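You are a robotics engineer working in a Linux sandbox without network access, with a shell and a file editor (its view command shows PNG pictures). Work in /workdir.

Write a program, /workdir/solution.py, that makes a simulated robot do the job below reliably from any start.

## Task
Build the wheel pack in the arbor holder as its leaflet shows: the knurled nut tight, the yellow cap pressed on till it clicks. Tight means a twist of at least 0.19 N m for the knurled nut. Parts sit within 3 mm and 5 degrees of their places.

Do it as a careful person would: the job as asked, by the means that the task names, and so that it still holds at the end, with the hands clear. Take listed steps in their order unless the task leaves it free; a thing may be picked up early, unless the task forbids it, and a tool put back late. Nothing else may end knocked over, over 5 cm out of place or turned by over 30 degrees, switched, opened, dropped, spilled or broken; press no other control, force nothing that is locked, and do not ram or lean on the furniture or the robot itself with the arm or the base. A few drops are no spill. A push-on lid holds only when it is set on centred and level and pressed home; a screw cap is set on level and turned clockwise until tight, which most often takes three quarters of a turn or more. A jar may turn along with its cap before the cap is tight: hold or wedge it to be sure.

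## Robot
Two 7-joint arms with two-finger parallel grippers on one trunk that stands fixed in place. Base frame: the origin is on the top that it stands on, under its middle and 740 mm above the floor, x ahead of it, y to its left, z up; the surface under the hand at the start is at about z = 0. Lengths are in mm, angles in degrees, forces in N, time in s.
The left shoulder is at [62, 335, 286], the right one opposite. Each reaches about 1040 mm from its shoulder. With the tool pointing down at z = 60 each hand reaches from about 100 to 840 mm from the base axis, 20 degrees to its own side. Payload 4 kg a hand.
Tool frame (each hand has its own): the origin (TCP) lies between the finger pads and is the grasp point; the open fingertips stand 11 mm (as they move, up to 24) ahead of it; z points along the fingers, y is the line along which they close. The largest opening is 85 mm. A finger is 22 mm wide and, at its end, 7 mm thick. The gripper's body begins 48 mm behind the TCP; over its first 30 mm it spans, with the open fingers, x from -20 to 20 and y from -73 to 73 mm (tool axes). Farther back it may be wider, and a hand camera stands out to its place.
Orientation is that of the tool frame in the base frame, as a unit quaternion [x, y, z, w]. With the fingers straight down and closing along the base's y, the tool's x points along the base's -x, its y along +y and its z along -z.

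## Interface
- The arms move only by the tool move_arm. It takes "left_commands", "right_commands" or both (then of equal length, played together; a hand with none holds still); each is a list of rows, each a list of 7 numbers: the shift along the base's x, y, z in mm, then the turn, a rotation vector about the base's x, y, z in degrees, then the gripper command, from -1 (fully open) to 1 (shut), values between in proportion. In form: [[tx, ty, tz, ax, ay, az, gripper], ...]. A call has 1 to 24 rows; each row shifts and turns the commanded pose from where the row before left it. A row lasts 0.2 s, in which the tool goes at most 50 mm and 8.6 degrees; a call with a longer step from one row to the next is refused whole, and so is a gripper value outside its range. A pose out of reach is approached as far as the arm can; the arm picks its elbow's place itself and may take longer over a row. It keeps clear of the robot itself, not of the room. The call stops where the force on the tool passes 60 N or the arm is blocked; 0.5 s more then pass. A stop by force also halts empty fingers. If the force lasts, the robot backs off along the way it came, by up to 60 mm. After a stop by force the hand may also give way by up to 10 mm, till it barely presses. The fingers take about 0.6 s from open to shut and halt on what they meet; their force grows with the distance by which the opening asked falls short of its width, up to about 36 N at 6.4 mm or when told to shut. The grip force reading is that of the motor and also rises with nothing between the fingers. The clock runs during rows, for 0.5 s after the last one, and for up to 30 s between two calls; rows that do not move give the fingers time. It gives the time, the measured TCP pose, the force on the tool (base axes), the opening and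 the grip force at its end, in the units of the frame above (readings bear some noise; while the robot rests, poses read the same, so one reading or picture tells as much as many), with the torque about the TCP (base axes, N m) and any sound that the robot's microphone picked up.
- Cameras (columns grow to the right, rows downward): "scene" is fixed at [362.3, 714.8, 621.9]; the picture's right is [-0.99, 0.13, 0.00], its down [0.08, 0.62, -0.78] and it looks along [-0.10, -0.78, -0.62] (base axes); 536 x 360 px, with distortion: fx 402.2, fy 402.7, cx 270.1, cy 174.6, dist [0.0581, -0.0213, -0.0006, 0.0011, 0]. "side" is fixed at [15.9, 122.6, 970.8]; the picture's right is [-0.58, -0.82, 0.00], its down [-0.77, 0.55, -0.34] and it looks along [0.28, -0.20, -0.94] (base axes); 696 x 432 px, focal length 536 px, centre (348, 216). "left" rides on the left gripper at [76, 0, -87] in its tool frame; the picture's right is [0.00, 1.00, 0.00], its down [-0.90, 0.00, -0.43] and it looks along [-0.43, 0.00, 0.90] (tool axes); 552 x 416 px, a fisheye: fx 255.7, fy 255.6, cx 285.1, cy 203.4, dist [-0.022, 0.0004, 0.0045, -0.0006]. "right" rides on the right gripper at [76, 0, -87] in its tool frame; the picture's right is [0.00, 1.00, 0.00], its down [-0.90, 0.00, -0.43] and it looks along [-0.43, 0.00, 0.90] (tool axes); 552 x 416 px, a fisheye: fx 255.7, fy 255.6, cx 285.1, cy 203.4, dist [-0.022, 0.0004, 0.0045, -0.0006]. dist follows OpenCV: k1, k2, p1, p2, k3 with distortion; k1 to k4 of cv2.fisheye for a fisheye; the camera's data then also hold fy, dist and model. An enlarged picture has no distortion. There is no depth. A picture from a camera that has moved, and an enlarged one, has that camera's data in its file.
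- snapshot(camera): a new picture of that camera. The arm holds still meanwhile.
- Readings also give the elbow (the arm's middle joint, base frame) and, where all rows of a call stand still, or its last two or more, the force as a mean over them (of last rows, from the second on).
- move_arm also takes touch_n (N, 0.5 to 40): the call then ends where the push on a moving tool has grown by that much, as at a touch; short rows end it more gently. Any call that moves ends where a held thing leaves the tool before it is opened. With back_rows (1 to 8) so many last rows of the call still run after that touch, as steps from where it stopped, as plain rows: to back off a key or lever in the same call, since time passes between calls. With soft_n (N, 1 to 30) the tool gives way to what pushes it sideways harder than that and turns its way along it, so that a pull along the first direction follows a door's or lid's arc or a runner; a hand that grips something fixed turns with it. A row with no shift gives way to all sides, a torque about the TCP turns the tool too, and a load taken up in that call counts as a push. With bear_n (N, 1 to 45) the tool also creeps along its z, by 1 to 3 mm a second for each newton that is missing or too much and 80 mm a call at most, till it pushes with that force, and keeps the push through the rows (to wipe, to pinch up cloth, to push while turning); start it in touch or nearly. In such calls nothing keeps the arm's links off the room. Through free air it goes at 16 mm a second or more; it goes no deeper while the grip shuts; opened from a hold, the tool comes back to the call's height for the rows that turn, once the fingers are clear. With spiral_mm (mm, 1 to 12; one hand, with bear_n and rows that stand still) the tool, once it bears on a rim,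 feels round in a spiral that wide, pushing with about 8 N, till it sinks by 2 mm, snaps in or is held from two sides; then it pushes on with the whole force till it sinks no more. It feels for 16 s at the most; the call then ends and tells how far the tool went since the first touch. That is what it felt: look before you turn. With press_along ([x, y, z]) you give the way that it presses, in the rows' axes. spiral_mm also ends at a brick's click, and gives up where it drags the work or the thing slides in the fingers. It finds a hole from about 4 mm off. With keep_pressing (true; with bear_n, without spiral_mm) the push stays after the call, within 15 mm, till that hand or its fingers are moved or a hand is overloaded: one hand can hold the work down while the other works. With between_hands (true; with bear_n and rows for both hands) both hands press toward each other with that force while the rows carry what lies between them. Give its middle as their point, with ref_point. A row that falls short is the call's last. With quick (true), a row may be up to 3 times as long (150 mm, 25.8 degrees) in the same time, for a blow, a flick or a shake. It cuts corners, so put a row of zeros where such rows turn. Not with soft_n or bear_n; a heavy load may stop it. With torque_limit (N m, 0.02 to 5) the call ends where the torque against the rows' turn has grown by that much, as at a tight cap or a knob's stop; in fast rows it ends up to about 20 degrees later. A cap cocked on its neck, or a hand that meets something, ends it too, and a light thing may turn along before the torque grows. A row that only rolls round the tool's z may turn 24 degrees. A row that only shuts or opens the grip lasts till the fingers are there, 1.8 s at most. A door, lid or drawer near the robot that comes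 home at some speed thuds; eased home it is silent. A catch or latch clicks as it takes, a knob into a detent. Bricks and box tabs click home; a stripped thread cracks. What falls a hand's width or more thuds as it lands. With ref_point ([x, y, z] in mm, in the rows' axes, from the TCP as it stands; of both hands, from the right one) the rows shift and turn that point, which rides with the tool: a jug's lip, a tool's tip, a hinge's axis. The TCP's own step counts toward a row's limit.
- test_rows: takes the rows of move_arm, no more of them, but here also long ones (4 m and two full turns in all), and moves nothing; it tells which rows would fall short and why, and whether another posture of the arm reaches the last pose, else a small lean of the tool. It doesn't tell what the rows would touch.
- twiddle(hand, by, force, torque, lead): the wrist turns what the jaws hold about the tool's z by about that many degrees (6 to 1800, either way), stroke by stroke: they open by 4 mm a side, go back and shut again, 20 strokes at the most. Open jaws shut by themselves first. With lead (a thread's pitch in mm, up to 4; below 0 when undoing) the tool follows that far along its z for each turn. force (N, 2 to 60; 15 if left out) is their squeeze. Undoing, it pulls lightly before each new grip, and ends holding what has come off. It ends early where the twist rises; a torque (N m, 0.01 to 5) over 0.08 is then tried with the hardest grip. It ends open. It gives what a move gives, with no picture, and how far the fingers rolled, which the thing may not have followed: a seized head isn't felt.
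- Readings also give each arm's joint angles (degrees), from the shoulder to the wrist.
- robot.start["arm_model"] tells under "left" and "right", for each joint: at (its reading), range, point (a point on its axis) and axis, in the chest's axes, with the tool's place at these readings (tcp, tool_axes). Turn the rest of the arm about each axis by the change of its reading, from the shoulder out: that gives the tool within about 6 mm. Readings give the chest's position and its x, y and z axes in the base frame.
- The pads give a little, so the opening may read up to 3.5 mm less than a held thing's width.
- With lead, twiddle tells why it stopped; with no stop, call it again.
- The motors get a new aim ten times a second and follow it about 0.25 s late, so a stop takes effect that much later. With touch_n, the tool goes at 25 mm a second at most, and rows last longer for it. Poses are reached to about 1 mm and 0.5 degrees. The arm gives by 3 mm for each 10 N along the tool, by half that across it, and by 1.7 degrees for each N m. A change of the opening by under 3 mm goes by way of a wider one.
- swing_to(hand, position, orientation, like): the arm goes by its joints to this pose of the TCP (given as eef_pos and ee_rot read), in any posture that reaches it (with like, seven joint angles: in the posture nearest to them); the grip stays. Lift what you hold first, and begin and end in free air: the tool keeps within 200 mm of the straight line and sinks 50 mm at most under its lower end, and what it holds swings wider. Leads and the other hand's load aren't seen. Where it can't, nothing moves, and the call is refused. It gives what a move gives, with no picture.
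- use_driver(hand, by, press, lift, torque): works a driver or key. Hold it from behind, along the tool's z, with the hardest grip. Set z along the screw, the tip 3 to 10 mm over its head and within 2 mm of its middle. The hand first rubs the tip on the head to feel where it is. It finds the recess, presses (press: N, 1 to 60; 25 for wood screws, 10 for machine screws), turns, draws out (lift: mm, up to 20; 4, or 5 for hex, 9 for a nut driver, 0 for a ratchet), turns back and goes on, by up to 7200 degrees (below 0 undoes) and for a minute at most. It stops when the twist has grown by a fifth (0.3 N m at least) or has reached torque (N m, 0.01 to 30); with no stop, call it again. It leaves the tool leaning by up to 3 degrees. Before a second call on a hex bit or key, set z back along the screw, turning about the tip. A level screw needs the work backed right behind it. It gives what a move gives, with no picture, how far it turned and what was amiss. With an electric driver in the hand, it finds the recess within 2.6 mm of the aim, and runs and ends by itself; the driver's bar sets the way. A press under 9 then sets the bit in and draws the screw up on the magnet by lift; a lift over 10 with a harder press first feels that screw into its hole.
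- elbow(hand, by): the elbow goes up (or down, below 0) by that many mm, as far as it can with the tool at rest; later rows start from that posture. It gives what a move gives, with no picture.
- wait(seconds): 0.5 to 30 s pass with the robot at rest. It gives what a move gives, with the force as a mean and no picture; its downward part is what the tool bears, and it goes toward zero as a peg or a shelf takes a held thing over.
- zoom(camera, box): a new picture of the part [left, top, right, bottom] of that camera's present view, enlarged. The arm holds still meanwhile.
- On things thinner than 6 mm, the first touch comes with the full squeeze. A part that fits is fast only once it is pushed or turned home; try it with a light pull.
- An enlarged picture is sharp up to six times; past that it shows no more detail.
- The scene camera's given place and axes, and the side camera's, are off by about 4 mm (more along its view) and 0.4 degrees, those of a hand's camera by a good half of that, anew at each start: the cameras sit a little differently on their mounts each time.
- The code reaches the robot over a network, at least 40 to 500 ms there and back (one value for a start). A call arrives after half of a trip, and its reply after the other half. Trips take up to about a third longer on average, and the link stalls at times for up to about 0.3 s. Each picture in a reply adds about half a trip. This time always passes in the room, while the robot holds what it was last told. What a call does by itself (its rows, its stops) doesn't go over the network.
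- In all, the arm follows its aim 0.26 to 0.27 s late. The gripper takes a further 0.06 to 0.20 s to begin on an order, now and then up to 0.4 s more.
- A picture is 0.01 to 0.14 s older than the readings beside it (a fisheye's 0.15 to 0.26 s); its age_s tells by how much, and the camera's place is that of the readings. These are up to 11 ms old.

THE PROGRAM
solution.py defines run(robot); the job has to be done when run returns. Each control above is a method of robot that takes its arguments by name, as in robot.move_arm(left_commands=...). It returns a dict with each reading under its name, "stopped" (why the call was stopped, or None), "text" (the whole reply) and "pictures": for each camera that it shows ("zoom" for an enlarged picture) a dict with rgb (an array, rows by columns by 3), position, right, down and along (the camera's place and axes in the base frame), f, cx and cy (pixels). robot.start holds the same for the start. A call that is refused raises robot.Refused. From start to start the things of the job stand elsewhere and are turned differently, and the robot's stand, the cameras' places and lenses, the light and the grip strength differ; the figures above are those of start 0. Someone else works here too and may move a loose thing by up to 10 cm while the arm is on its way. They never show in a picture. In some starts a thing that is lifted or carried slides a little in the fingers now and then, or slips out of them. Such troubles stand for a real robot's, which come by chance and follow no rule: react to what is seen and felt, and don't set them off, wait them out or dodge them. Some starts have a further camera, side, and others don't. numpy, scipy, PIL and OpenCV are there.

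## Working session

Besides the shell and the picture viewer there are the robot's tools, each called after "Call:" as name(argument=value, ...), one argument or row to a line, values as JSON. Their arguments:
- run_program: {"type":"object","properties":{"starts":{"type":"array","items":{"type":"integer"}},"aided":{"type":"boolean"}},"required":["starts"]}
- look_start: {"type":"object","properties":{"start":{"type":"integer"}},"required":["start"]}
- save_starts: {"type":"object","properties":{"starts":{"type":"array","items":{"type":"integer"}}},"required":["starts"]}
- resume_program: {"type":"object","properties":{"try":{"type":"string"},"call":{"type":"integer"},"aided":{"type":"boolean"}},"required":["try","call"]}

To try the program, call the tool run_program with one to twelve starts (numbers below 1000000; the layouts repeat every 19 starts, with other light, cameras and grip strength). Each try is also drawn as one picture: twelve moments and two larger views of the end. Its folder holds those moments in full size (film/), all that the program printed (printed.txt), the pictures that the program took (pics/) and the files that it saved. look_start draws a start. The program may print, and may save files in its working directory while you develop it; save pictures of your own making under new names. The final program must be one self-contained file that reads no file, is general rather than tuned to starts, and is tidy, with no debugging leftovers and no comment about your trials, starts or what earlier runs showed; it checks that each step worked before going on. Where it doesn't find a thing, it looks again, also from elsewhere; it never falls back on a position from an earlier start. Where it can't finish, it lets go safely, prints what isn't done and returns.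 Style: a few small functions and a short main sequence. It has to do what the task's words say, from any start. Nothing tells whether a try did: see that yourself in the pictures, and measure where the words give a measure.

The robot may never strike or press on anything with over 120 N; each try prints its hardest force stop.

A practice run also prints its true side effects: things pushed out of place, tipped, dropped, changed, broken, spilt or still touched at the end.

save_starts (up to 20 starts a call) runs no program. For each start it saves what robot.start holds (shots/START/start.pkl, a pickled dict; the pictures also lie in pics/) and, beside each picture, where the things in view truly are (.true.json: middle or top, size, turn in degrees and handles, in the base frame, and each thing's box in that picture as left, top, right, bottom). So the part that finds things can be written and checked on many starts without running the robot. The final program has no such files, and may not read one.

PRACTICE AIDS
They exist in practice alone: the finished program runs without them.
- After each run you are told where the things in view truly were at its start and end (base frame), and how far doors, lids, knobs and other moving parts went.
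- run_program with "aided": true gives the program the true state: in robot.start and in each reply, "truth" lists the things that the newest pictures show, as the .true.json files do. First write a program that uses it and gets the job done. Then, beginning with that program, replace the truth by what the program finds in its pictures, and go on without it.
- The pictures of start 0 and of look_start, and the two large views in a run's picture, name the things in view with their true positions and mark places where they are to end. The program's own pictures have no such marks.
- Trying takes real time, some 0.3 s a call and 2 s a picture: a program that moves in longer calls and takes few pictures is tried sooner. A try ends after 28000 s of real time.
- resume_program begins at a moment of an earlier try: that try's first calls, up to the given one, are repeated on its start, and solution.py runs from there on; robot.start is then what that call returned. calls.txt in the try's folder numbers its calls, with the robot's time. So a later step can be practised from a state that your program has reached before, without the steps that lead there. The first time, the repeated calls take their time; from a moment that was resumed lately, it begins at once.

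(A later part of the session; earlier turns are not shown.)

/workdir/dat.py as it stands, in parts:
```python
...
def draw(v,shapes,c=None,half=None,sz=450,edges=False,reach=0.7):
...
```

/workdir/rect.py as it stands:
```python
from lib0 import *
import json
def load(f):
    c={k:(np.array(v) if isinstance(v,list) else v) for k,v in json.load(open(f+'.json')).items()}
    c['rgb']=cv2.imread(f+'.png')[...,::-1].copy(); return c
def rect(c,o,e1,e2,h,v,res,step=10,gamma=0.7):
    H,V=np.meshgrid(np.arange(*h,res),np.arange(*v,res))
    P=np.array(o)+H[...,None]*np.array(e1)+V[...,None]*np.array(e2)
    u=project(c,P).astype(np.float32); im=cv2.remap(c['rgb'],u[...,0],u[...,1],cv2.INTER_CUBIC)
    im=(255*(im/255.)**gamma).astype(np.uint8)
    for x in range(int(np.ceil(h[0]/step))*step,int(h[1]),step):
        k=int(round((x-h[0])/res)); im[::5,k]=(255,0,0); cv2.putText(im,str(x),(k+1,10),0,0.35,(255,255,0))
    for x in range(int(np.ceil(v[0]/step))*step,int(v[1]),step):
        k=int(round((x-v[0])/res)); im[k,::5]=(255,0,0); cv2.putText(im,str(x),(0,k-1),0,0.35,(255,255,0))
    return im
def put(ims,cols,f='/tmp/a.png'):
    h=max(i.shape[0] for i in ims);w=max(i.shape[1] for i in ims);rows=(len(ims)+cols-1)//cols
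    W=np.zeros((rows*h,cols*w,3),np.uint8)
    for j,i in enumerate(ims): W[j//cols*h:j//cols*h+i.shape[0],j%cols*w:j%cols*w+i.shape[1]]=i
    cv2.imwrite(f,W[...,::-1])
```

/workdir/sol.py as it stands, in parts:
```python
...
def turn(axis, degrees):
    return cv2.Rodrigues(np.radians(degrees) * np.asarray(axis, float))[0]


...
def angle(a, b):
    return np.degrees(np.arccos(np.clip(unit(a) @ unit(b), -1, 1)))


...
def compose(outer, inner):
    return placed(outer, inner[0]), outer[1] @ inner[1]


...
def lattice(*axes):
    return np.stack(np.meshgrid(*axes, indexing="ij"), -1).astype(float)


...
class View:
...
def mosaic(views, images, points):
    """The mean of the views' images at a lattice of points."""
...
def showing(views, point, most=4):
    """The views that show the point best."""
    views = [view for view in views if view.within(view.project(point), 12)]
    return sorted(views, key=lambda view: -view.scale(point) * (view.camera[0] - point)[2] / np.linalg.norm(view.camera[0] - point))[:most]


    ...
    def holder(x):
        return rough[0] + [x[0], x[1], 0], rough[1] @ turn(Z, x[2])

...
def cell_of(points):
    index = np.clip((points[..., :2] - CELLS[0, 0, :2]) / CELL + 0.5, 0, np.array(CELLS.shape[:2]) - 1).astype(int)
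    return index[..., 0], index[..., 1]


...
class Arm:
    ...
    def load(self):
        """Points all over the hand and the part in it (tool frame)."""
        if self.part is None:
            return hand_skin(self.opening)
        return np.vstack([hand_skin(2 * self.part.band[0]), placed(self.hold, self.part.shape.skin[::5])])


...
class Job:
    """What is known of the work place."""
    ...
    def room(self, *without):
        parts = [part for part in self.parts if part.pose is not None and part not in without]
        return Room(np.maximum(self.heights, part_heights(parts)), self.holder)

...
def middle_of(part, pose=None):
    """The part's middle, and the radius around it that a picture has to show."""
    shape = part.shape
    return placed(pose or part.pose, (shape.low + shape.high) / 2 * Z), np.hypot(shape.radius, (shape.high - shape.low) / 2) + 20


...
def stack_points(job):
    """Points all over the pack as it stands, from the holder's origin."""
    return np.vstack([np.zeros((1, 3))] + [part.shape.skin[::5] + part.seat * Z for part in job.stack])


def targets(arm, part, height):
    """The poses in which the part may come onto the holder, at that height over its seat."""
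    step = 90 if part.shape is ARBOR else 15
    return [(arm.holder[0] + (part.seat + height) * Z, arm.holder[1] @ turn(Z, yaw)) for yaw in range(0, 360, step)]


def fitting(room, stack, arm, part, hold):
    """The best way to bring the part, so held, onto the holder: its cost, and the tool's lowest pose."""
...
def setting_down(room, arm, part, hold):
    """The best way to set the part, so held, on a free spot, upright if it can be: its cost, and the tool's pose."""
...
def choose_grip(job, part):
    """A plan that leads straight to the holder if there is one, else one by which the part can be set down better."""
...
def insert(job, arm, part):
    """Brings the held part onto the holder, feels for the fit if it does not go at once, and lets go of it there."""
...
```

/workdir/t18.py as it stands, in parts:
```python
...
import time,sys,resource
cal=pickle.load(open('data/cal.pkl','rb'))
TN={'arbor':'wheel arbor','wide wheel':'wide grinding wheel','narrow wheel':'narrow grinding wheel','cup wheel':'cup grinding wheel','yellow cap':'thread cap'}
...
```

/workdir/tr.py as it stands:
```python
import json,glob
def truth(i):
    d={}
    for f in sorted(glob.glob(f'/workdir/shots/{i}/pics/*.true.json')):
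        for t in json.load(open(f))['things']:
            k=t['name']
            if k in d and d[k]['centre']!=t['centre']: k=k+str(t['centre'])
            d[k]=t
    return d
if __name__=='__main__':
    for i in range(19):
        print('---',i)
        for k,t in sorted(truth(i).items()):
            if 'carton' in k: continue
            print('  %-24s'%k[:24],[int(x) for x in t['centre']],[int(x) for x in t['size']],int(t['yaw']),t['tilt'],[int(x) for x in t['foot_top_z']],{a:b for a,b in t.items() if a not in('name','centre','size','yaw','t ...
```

```bash
cd /workdir; cat > t19.py <<'EOF'
# offline planner test on data/scene_N.pkl
from sol import *
import pickle,time,sys,types
from tr import truth
np.set_printoptions(suppress=True,precision=1,linewidth=200)
TN={'arbor':'wheel arbor','wide wheel':'wide grinding wheel','narrow wheel':'narrow grinding wheel','cup wheel':'cup grinding wheel','yellow cap':'thread cap'}
def scene(n):
    S=pickle.load(open(f'data/scene_{n}.pkl','rb')); st=pickle.load(open(f'shots/{n%19}/start.pkl','rb'))
    job=Job(types.SimpleNamespace(start=st)); job.holder=S['holder']; job.heights=S['H'].astype(np.float32); T=truth(n%19)
    for a in job.arms: a.holder=job.holder
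    for p,pose in zip(job.parts,S['poses']):
        t=T.get(TN.get(p.name,p.name)); p.pose=pose
        if t and p.name!='arbor' and (pose is None or np.linalg.norm(pose[0]-t['centre'])>9): p.pose=np.array(t['centre'],float),turn(Y,t['tilt'])
        if p.name=='arbor' and t['tilt']==0: p.pose=pose[0],turn(Z,t['yaw'])
    return job
def lean(pl): return np.degrees(np.arctan2(pl.hold[1][0,2],-pl.hold[1][2,2]))
if __name__=='__main__':
  for n in map(int,sys.argv[1:]):
    job=scene(n); o=f'{n%19:2d} '; t0=time.time(); tm=0
    for p in job.parts:
        for k in range(3):
            t=time.time(); pl=choose_grip(job,p); tm=max(tm,time.time()-t)
            if pl is None: o+=f'{p.name[:3]} NONE | '; break
            c,low=fitting(job.room(p,*job.stack),stack_points(job),pl.arm,p,pl.hold)
            if low is not None:
                o+=f'{p.name[:3]} {pl.arm.side[0]}{lean(pl):.0f} c{pl.cost:.0f} f{compose(low,pl.hold)[0][2]-p.seat:.0f} | '; job.arms.sort(key=lambda a:a is not pl.arm); break
            c,low=setting_down(job.room(p),pl.arm,p,pl.hold); p.pose=compose(low,pl.hold); o+=f'{p.name[:3]} REGRASP {lean(pl):.0f} c{pl.cost:.0f} to {angle(p.pose[1][:,2],Z):.0f} -> '
        p.pose=targets(job.arms[0],p,0)[0]; p.fitted=True
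    print(o,f'{time.time()-t0:.0f}s max {tm:.0f}s',flush=True)
EOF
(OMP_NUM_THREADS=1 timeout 570 python3 t19.py $(seq 19 28) > /tmp/a.txt 2>&1 &  OMP_NUM_THREADS=1 timeout 570 python3 t19.py $(seq 29 37) > /tmp/b.txt 2>&1; wait); cat /tmp/a.txt /tmp/b.txt
```

```text
 0 arb r-90 c20 f0 | blu r-45 c4 f4 | wid l40 c3 f12 | bla l-30 c2 f4 | nar l-0 c1 f28 | red r40 c3 f4 | cup l-0 c1 f0 | bra r-0 c2 f16 | knu r-0 c0 f10 | yel l-0 c2 f1 |  11s max 2s
 1 arb l-0 c0 f0 | blu r-0 c6 f72 | wid l40 c3 f8 | bla r-0 c2 f36 | nar l15 c2 f28 | red l-0 c0 f16 | cup l-0 c0 f0 | bra l-15 c2 f16 | knu l15 c4 f10 | yel l-0 c1 f1 |  12s max 2s
 2 arb l15 c1 f0 | blu l-45 c5 f4 | wid l40 c2 f8 | bla l-0 c2 f36 | nar l-0 c1 f28 | red r-0 c1 f12 | cup r-0 c0 f0 | bra r-15 c2 f16 | knu r-0 c1 f10 | yel NONE |  13s max 3s
 3 arb r-0 c0 f-0 | blu l30 c6 f32 | wid l40 c2 f8 | bla l30 c1 f4 | nar l-0 c1 f28 | red r-0 c1 f16 | cup r15 c1 f0 | bra l48 c4 f16 | knu r-0 c1 f10 | yel r15 c4 f1 |  12s max 3s
 4 arb l-0 c1 f-0 | blu l-0 c5 f72 | wid l40 c2 f8 | bla l-0 c2 f36 | nar l-0 c1 f28 | red r15 c2 f12 | cup r-0 c0 f0 | bra r-0 c0 f12 | knu r-0 c0 f10 | yel l-0 c2 f1 |  11s max 2s
 5 arb r-0 c0 f0 | blu l-0 c5 f72 | wid l40 c2 f8 | bla r48 c2 f0 | nar r-0 c2 f28 | red r-0 c0 f12 | cup r-0 c0 f0 | bra l40 c4 f12 | knu l-15 c3 f10 | yel l-15 c3 f1 |  13s max 3s
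 6 arb NONE | blu l40 c3 f8 | wid l40 c2 f8 | bla l-0 c2 f36 | nar l15 c2 f28 | red r30 c6 f0 | cup r-0 c0 f0 | bra r-0 c1 f16 | knu l-0 c2 f10 | yel l15 c3 f1 |  15s max 3s
 7 arb NONE | blu r-0 c7 f68 | wid l40 c3 f8 | bla r30 c2 f4 | nar l-0 c2 f28 | red r-0 c1 f16 | cup l-0 c1 f0 | bra l-0 c0 f16 | knu r-15 c5 f10 | yel l-0 c2 f1 |  16s max 3s
 8 arb l-0 c0 f0 | blu l-45 c5 f4 | wid l40 c2 f8 | bla l-0 c2 f36 | nar l-0 c1 f28 | red r15 c2 f12 | cup r-0 c0 f0 | bra r-0 c0 f16 | knu r-0 c0 f10 | yel r-0 c1 f1 |  10s max 3s
 9 arb l-0 c0 f0 | blu l-15 c6 f68 | wid l40 c2 f8 | bla r30 c2 f4 | nar l-0 c2 f28 | red l15 c3 f8 | cup l-0 c1 f0 | bra r-0 c1 f16 | knu r-0 c0 f10 | yel r-0 c3 f1 |  13s max 3s
10 arb l-0 c0 f0 | blu l30 c3 f32 | wid l40 c2 f8 | bla r30 c2 f4 | nar r-0 c1 f28 | red r-0 c0 f12 | cup r-0 c0 f0 | bra l15 c4 f12 | knu r15 c4 f10 | yel l-0 c3 f1 |  11s max 2s
11 arb l70 c7 f-0 | blu l48 c4 f8 | wid l40 c2 f8 | bla l15 c2 f36 | nar l-0 c1 f28 | red l-0 c0 f12 | cup l15 c1 f0 | bra r15 c1 f12 | knu l-0 c2 f10 | yel NONE |  12s max 4s
12 arb r-0 c1 f0 | blu r40 c4 f8 | wid l40 c3 f8 | bla l-0 c2 f36 | nar l-0 c1 f28 | red r70 c4 f8 | cup r15 c1 f0 | bra r15 c1 f16 | knu l-0 c4 f10 | yel l-0 c1 f1 |  13s max 2s
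13 arb REGRASP -110 c16 to 97 -> arb l-60 c4 f0 | blu l30 c4 f32 | wid l40 c2 f8 | bla l-0 c2 f36 | nar l-0 c1 f28 | red r-0 c2 f16 | cup r-0 c1 f0 | bra r-0 c2 f16 | knu r-0 c0 f10 | yel REGRASP 90 c13 to 90 -> yel r90 c6 f1 |  18s max 4s
14 arb l-0 c0 f0 | blu l40 c2 f12 | wid l40 c2 f8 | bla l-15 c3 f36 | nar l-0 c1 f28 | red l-0 c0 f16 | cup l15 c1 f0 | bra l-0 c0 f16 | knu l-0 c0 f10 | yel NONE |  13s max 5s
15 arb l-0 c0 f0 | blu l48 c2 f4 | wid l40 c2 f8 | bla l30 c2 f0 | nar l-0 c1 f28 | red l-15 c9 f4 | cup l-0 c1 f0 | bra l40 c2 f16 | knu r-0 c1 f10 | yel NONE |  15s max 5s
16 arb r-0 c1 f0 | blu r-0 c4 f72 | wid l40 c3 f8 | bla l56 c3 f8 | nar l-0 c1 f28 | red r-15 c5 f12 | cup r-0 c1 f0 | bra l-0 c1 f16 | knu l-30 c13 f10 | yel r-0 c2 f1 |  15s max 3s
17 arb l-0 c0 f0 | blu r48 c4 f4 | wid l40 c3 f8 | bla l-15 c6 f36 | nar l-0 c1 f28 | red r15 c2 f12 | cup r-0 c0 f0 | bra r15 c1 f16 | knu r15 c2 f10 | yel l-0 c2 f1 |  14s max 3s
18 arb l-0 c1 f0 | blu l-0 c6 f72 | wid l40 c2 f8 | bla l48 c2 f0 | nar l-0 c1 f28 | red r15 c1 f12 | cup r-0 c0 f0 | bra r-0 c0 f16 | knu l15 c3 f10 | yel l-0 c1 f1 |  12s max 3s
```

```bash
cd /workdir; cat > t20.py <<'EOF'
from t19 import *
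from dat import load
from rect import put
cal=pickle.load(open('data/cal.pkl','rb'))
def cm(H,top=150): return cv2.applyColorMap(np.uint8(np.clip(np.sqrt(np.maximum(H,0)/top),0,1)*255),cv2.COLORMAP_TURBO)[...,::-1]
out=[];out2=[]
for a in sys.argv[1:]:
    n,k,r=map(int,a.split(',')); job=scene(n); p=job.parts[k]
    V,M,th,st=load(n)
    for h in M: M[h][:]=cal[n][h][1]
    c=middle_of(p)[0]; P=lattice(np.linspace(r,-r,360),np.linspace(r,-r,360),[0])[:,:,0]+[c[0],c[1],14]
    vs=showing(V['survey'],c,1); m=np.dstack([mosaic(vs,[v.rgb[...,k] for v in vs],P) for k in range(3)])
    for q in job.parts[:k]: q.pose=targets(job.arms[0],q,0)[0]
    H=job.room().heights[cell_of(P)]
    out.append(np.uint8(np.clip(m*1.3,0,255))); out2.append(np.uint8(cm(H))); print(n%19,p.name,c,p.pose[1][:,2]*100,job.holder[0])
put(out+out2,len(out))
EOF
python3 t20.py 19,0,200 25,0,200 26,0,200 32,0,200; grep -n "def put" -A8 rect.py
```

```text
0 arbor [287.4 215.9  21.6] [ -1.  100.   -2.6] [315.3  41.4   0. ]
6 arbor [350.7 287.7  22.4] [  1.5 100.   -1.9] [ 363.9 -109.6    0. ]
7 arbor [509.4 402.2  16. ] [  3.8  99.2 -12. ] [363.9  -9.5   0. ]
13 arbor [544.5 249.5  17.4] [ 98.6 -11.5 -11.7] [314.9 -10.    0. ]
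16:def put(ims,cols,f='/tmp/a.png'):
17-    h=max(i.shape[0] for i in ims);w=max(i.shape[1] for i in ims);rows=(len(ims)+cols-1)//cols
18-    W=np.zeros((rows*h,cols*w,3),np.uint8)
19-    for j,i in enumerate(ims): W[j//cols*h:j//cols*h+i.shape[0],j%cols*w:j%cols*w+i.shape[1]]=i
20-    cv2.imwrite(f,W[...,::-1])
```

View /tmp/a.png

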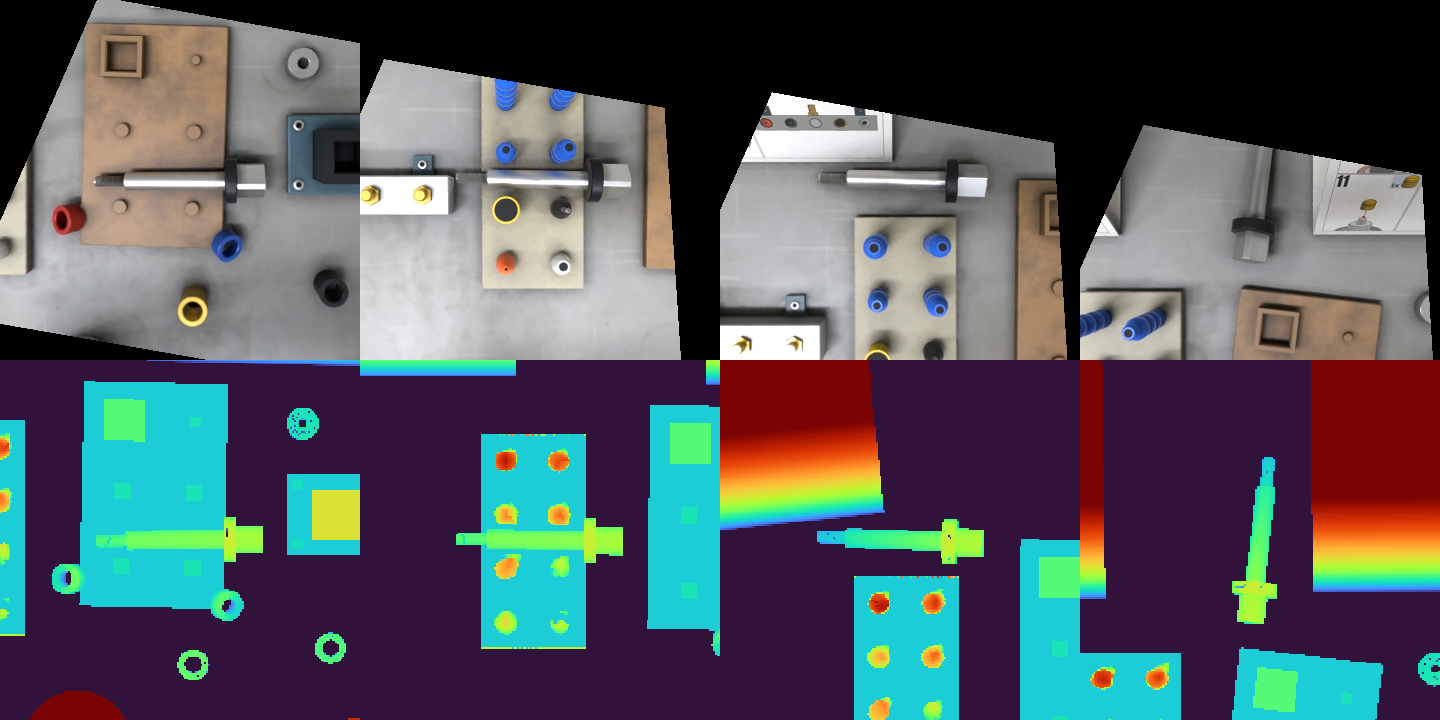

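```bash
cd /workdir; python3 - <<'EOF'
from tr import truth
import pickle
for i in (6,7,11,0):
    th=pickle.load(open(f'data/{i+19}.pkl','rb'))[1]; T=dict(truth(i)); T.update(th)
    print('---',i)
    for k,t in sorted(T.items()):
        if any(w in k for w in('carton','spacer','grinding','nut','brass bush','thread cap')): continue
        print('  %-24s'%k[:24],[int(x) for x in t['centre']],[int(x) for x in t['size']],int(t['yaw']),t['tilt'],[int(x) for x in t['foot_top_z']])
EOF
python3 t20.py 21,9,90 30,9,90 33,9,90 34,9,90
```

```text
--- 6
  cone nozzle              [260, 326, 30] [22, 22, 36] -90 0 [12, 48]
  flare nozzle             [320, 326, 30] [28, 28, 36] -90 0 [12, 48]
  long hose                [440, 266, 51] [22, 21, 78] -91 0 [12, 90]
  longest hose             [440, 325, 60] [22, 21, 96] -90 0 [12, 108]
  medium hose              [380, 266, 42] [22, 21, 60] -91 0 [12, 73]
  needle nozzle            [320, 265, 37] [22, 22, 50] -90 0 [12, 62]
  short hose               [380, 325, 34] [22, 21, 43] -90 0 [12, 55]
  stub nozzle              [260, 265, 24] [22, 22, 24] -90 0 [12, 36]
  wheel arbor              [352, 288, 23] [48, 48, 184] 0 91 [-12, 58]
  wheel board              [370, -300, 15] [160, 250, 29] -90 0 [0, 29]
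  wheel pack leaflet       [629, -110, 133] [420, 193, 265] -90 0 [0, 265]
--- 7
  cone nozzle              [260, 425, 30] [22, 22, 36] -90 0 [12, 48]
  flare nozzle             [320, 425, 30] [28, 28, 36] -90 0 [12, 48]
  long hose                [440, 365, 51] [22, 21, 78] -90 0 [12, 90]
  longest hose             [440, 425, 60] [22, 21, 96] -90 0 [12, 108]
  medium hose              [380, 365, 42] [22, 21, 60] -90 0 [12, 73]
  needle nozzle            [320, 365, 37] [22, 22, 50] -90 0 [12, 62]
  short hose               [380, 425, 34] [22, 21, 43] -90 0 [12, 55]
  stub nozzle              [260, 365, 24] [22, 22, 24] -90 0 [12, 36]
  wheel arbor              [510, 401, 17] [48, 48, 184] -178 97 [-27, 61]
  wheel board              [276, -184, 15] [160, 250, 29] -107 0 [0, 29]
  wheel pack leaflet       [630, -26, 133] [420, 193, 265] -90 0 [0, 265]
--- 11
  cone nozzle              [260, 425, 30] [22, 22, 36] -90 0 [12, 48]
  flare nozzle             [320, 426, 30] [28, 28, 36] -90 0 [12, 48]
  long hose                [399, 427, 22] [22, 21, 78] -172 90 [11, 34]
  longest hose             [409, 487, 15] [22, 21, 96] 166 101 [-6, 37]
  medium hose              [380, 366, 42] [22, 21, 60] -90 0 [12, 73]
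  needle nozzle            [320, 366, 37] [22, 22, 50] -90 0 [12, 62]
  short hose               [379, 426, 34] [22, 21, 43] -89 0 [12, 55]
  stub nozzle              [260, 365, 24] [22, 22, 24] -90 0 [12, 36]
  wheel arbor              [531, 399, 17] [48, 48, 184] -156 97 [-24, 59]
  wheel board              [273, -228, 15] [160, 250, 29] -112 0 [0, 29]
  wheel pack leaflet       [628, -9, 133] [420, 193, 265] -89 0 [0, 265]
--- 0
  cone nozzle              [210, 475, 30] [22, 22, 36] -90 0 [12, 48]
  flare nozzle             [270, 475, 30] [28, 28, 36] -90 0 [12, 48]
  long hose                [390, 415, 51] [22, 21, 78] -90 0 [12, 90]
  longest hose             [390, 475, 60] [22, 21, 96] -90 0 [12, 108]
  medium hose              [330, 415, 42] [22, 21, 60] -90 0 [12, 73]
  needle nozzle            [270, 415, 37] [22, 22, 50] -90 0 [12, 62]
  short hose               [330, 475, 34] [22, 21, 43] -90 0 [12, 55]
  stub nozzle              [210, 415, 24] [22, 22, 24] -90 0 [12, 36]
  wheel arbor              [287, 215, 23] [48, 48, 184] 0 91 [-12, 58]
  wheel board              [285, -144, 15] [160, 250, 29] -93 0 [0, 29]
  wheel pack leaflet       [579, 40, 133] [420, 193, 265] -90 0 [0, 265]
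2 yellow cap [ 364.1 -115.5    9. ] [  2.9   1.9 -99.9] [365.7  -8.8   0. ]
11 yellow cap [420.8  -4.2   8. ] [ 2.9  3.7 99.9] [363.7 -10.7   0. ]
14 yellow cap [319.1 -52.1  21.8] [ 3.1  0.6 99.9] [314.5 -11.2   0. ]
15 yellow cap [428.3 -22.5   6.8] [-0.3  3.5 99.9] [363.9  -9.7   0. ]
```

View /tmp/a.png

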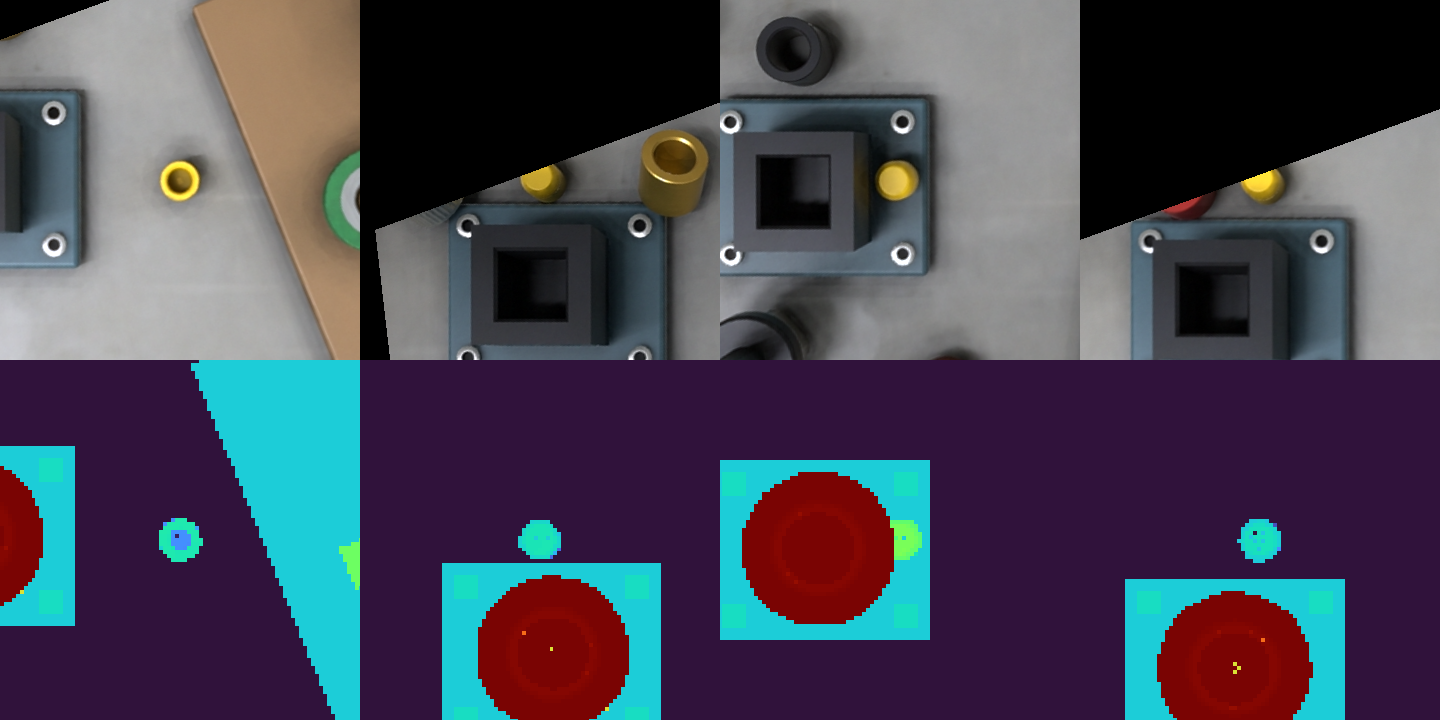

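```bash
cd /workdir; cat > /tmp/t.py <<'EOF'
import sys; sys.path.insert(0,'/workdir')
from dat import *
cal=pickle.load(open('data/cal.pkl','rb'));out=[]
for n in (25,22,26,30):
    V,M,th,st=load(n)
    for h in M: M[h][:]=cal[n][h][1]
    c=cal[n]['left'][0][0]+[-30,540,40]
    for v in showing(V['survey'],c,2): out.append(draw(v,[],sz=380))
put(out,4)
EOF
python3 /tmp/t.py
```

```text
(no output)
```

View /tmp/a.png

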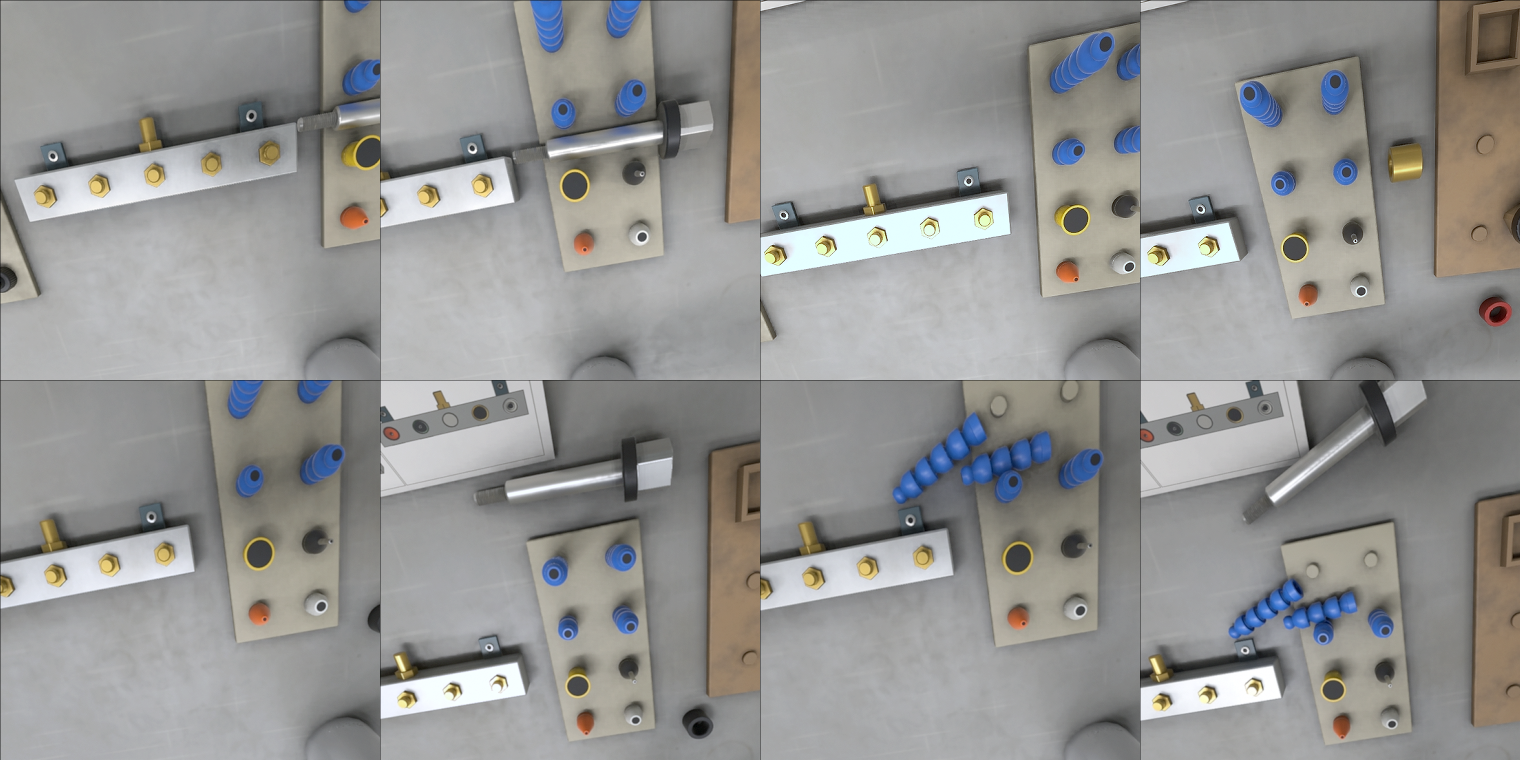

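```bash
cd /workdir
python3 - <<'EOF'
from t19 import *
for n in range(19,38):
    job=scene(n); print(n%19,[(p.name[:3],int(d)) for p in job.parts for d in [np.linalg.norm((p.pose[0]-job.holder[0])[:2])] if d<100])
EOF
```

```text
0 []
1 [('bra', 85)]
2 [('bra', 89)]
3 [('blu', 68)]
4 [('blu', 78)]
5 [('bra', 72), ('knu', 99), ('yel', 83)]
6 [('red', 72)]
7 [('knu', 84)]
8 [('arb', 55), ('red', 72)]
9 [('blu', 83), ('red', 67)]
10 [('arb', 76), ('blu', 65), ('bra', 63)]
11 [('bla', 70), ('bra', 84), ('knu', 80), ('yel', 57)]
12 [('red', 80)]
13 [('bra', 73)]
14 [('arb', 85), ('bla', 69), ('yel', 41)]
15 [('bla', 65), ('red', 69), ('yel', 65)]
16 [('blu', 93), ('red', 54), ('knu', 48)]
17 [('bla', 48)]
18 [('knu', 72)]
```

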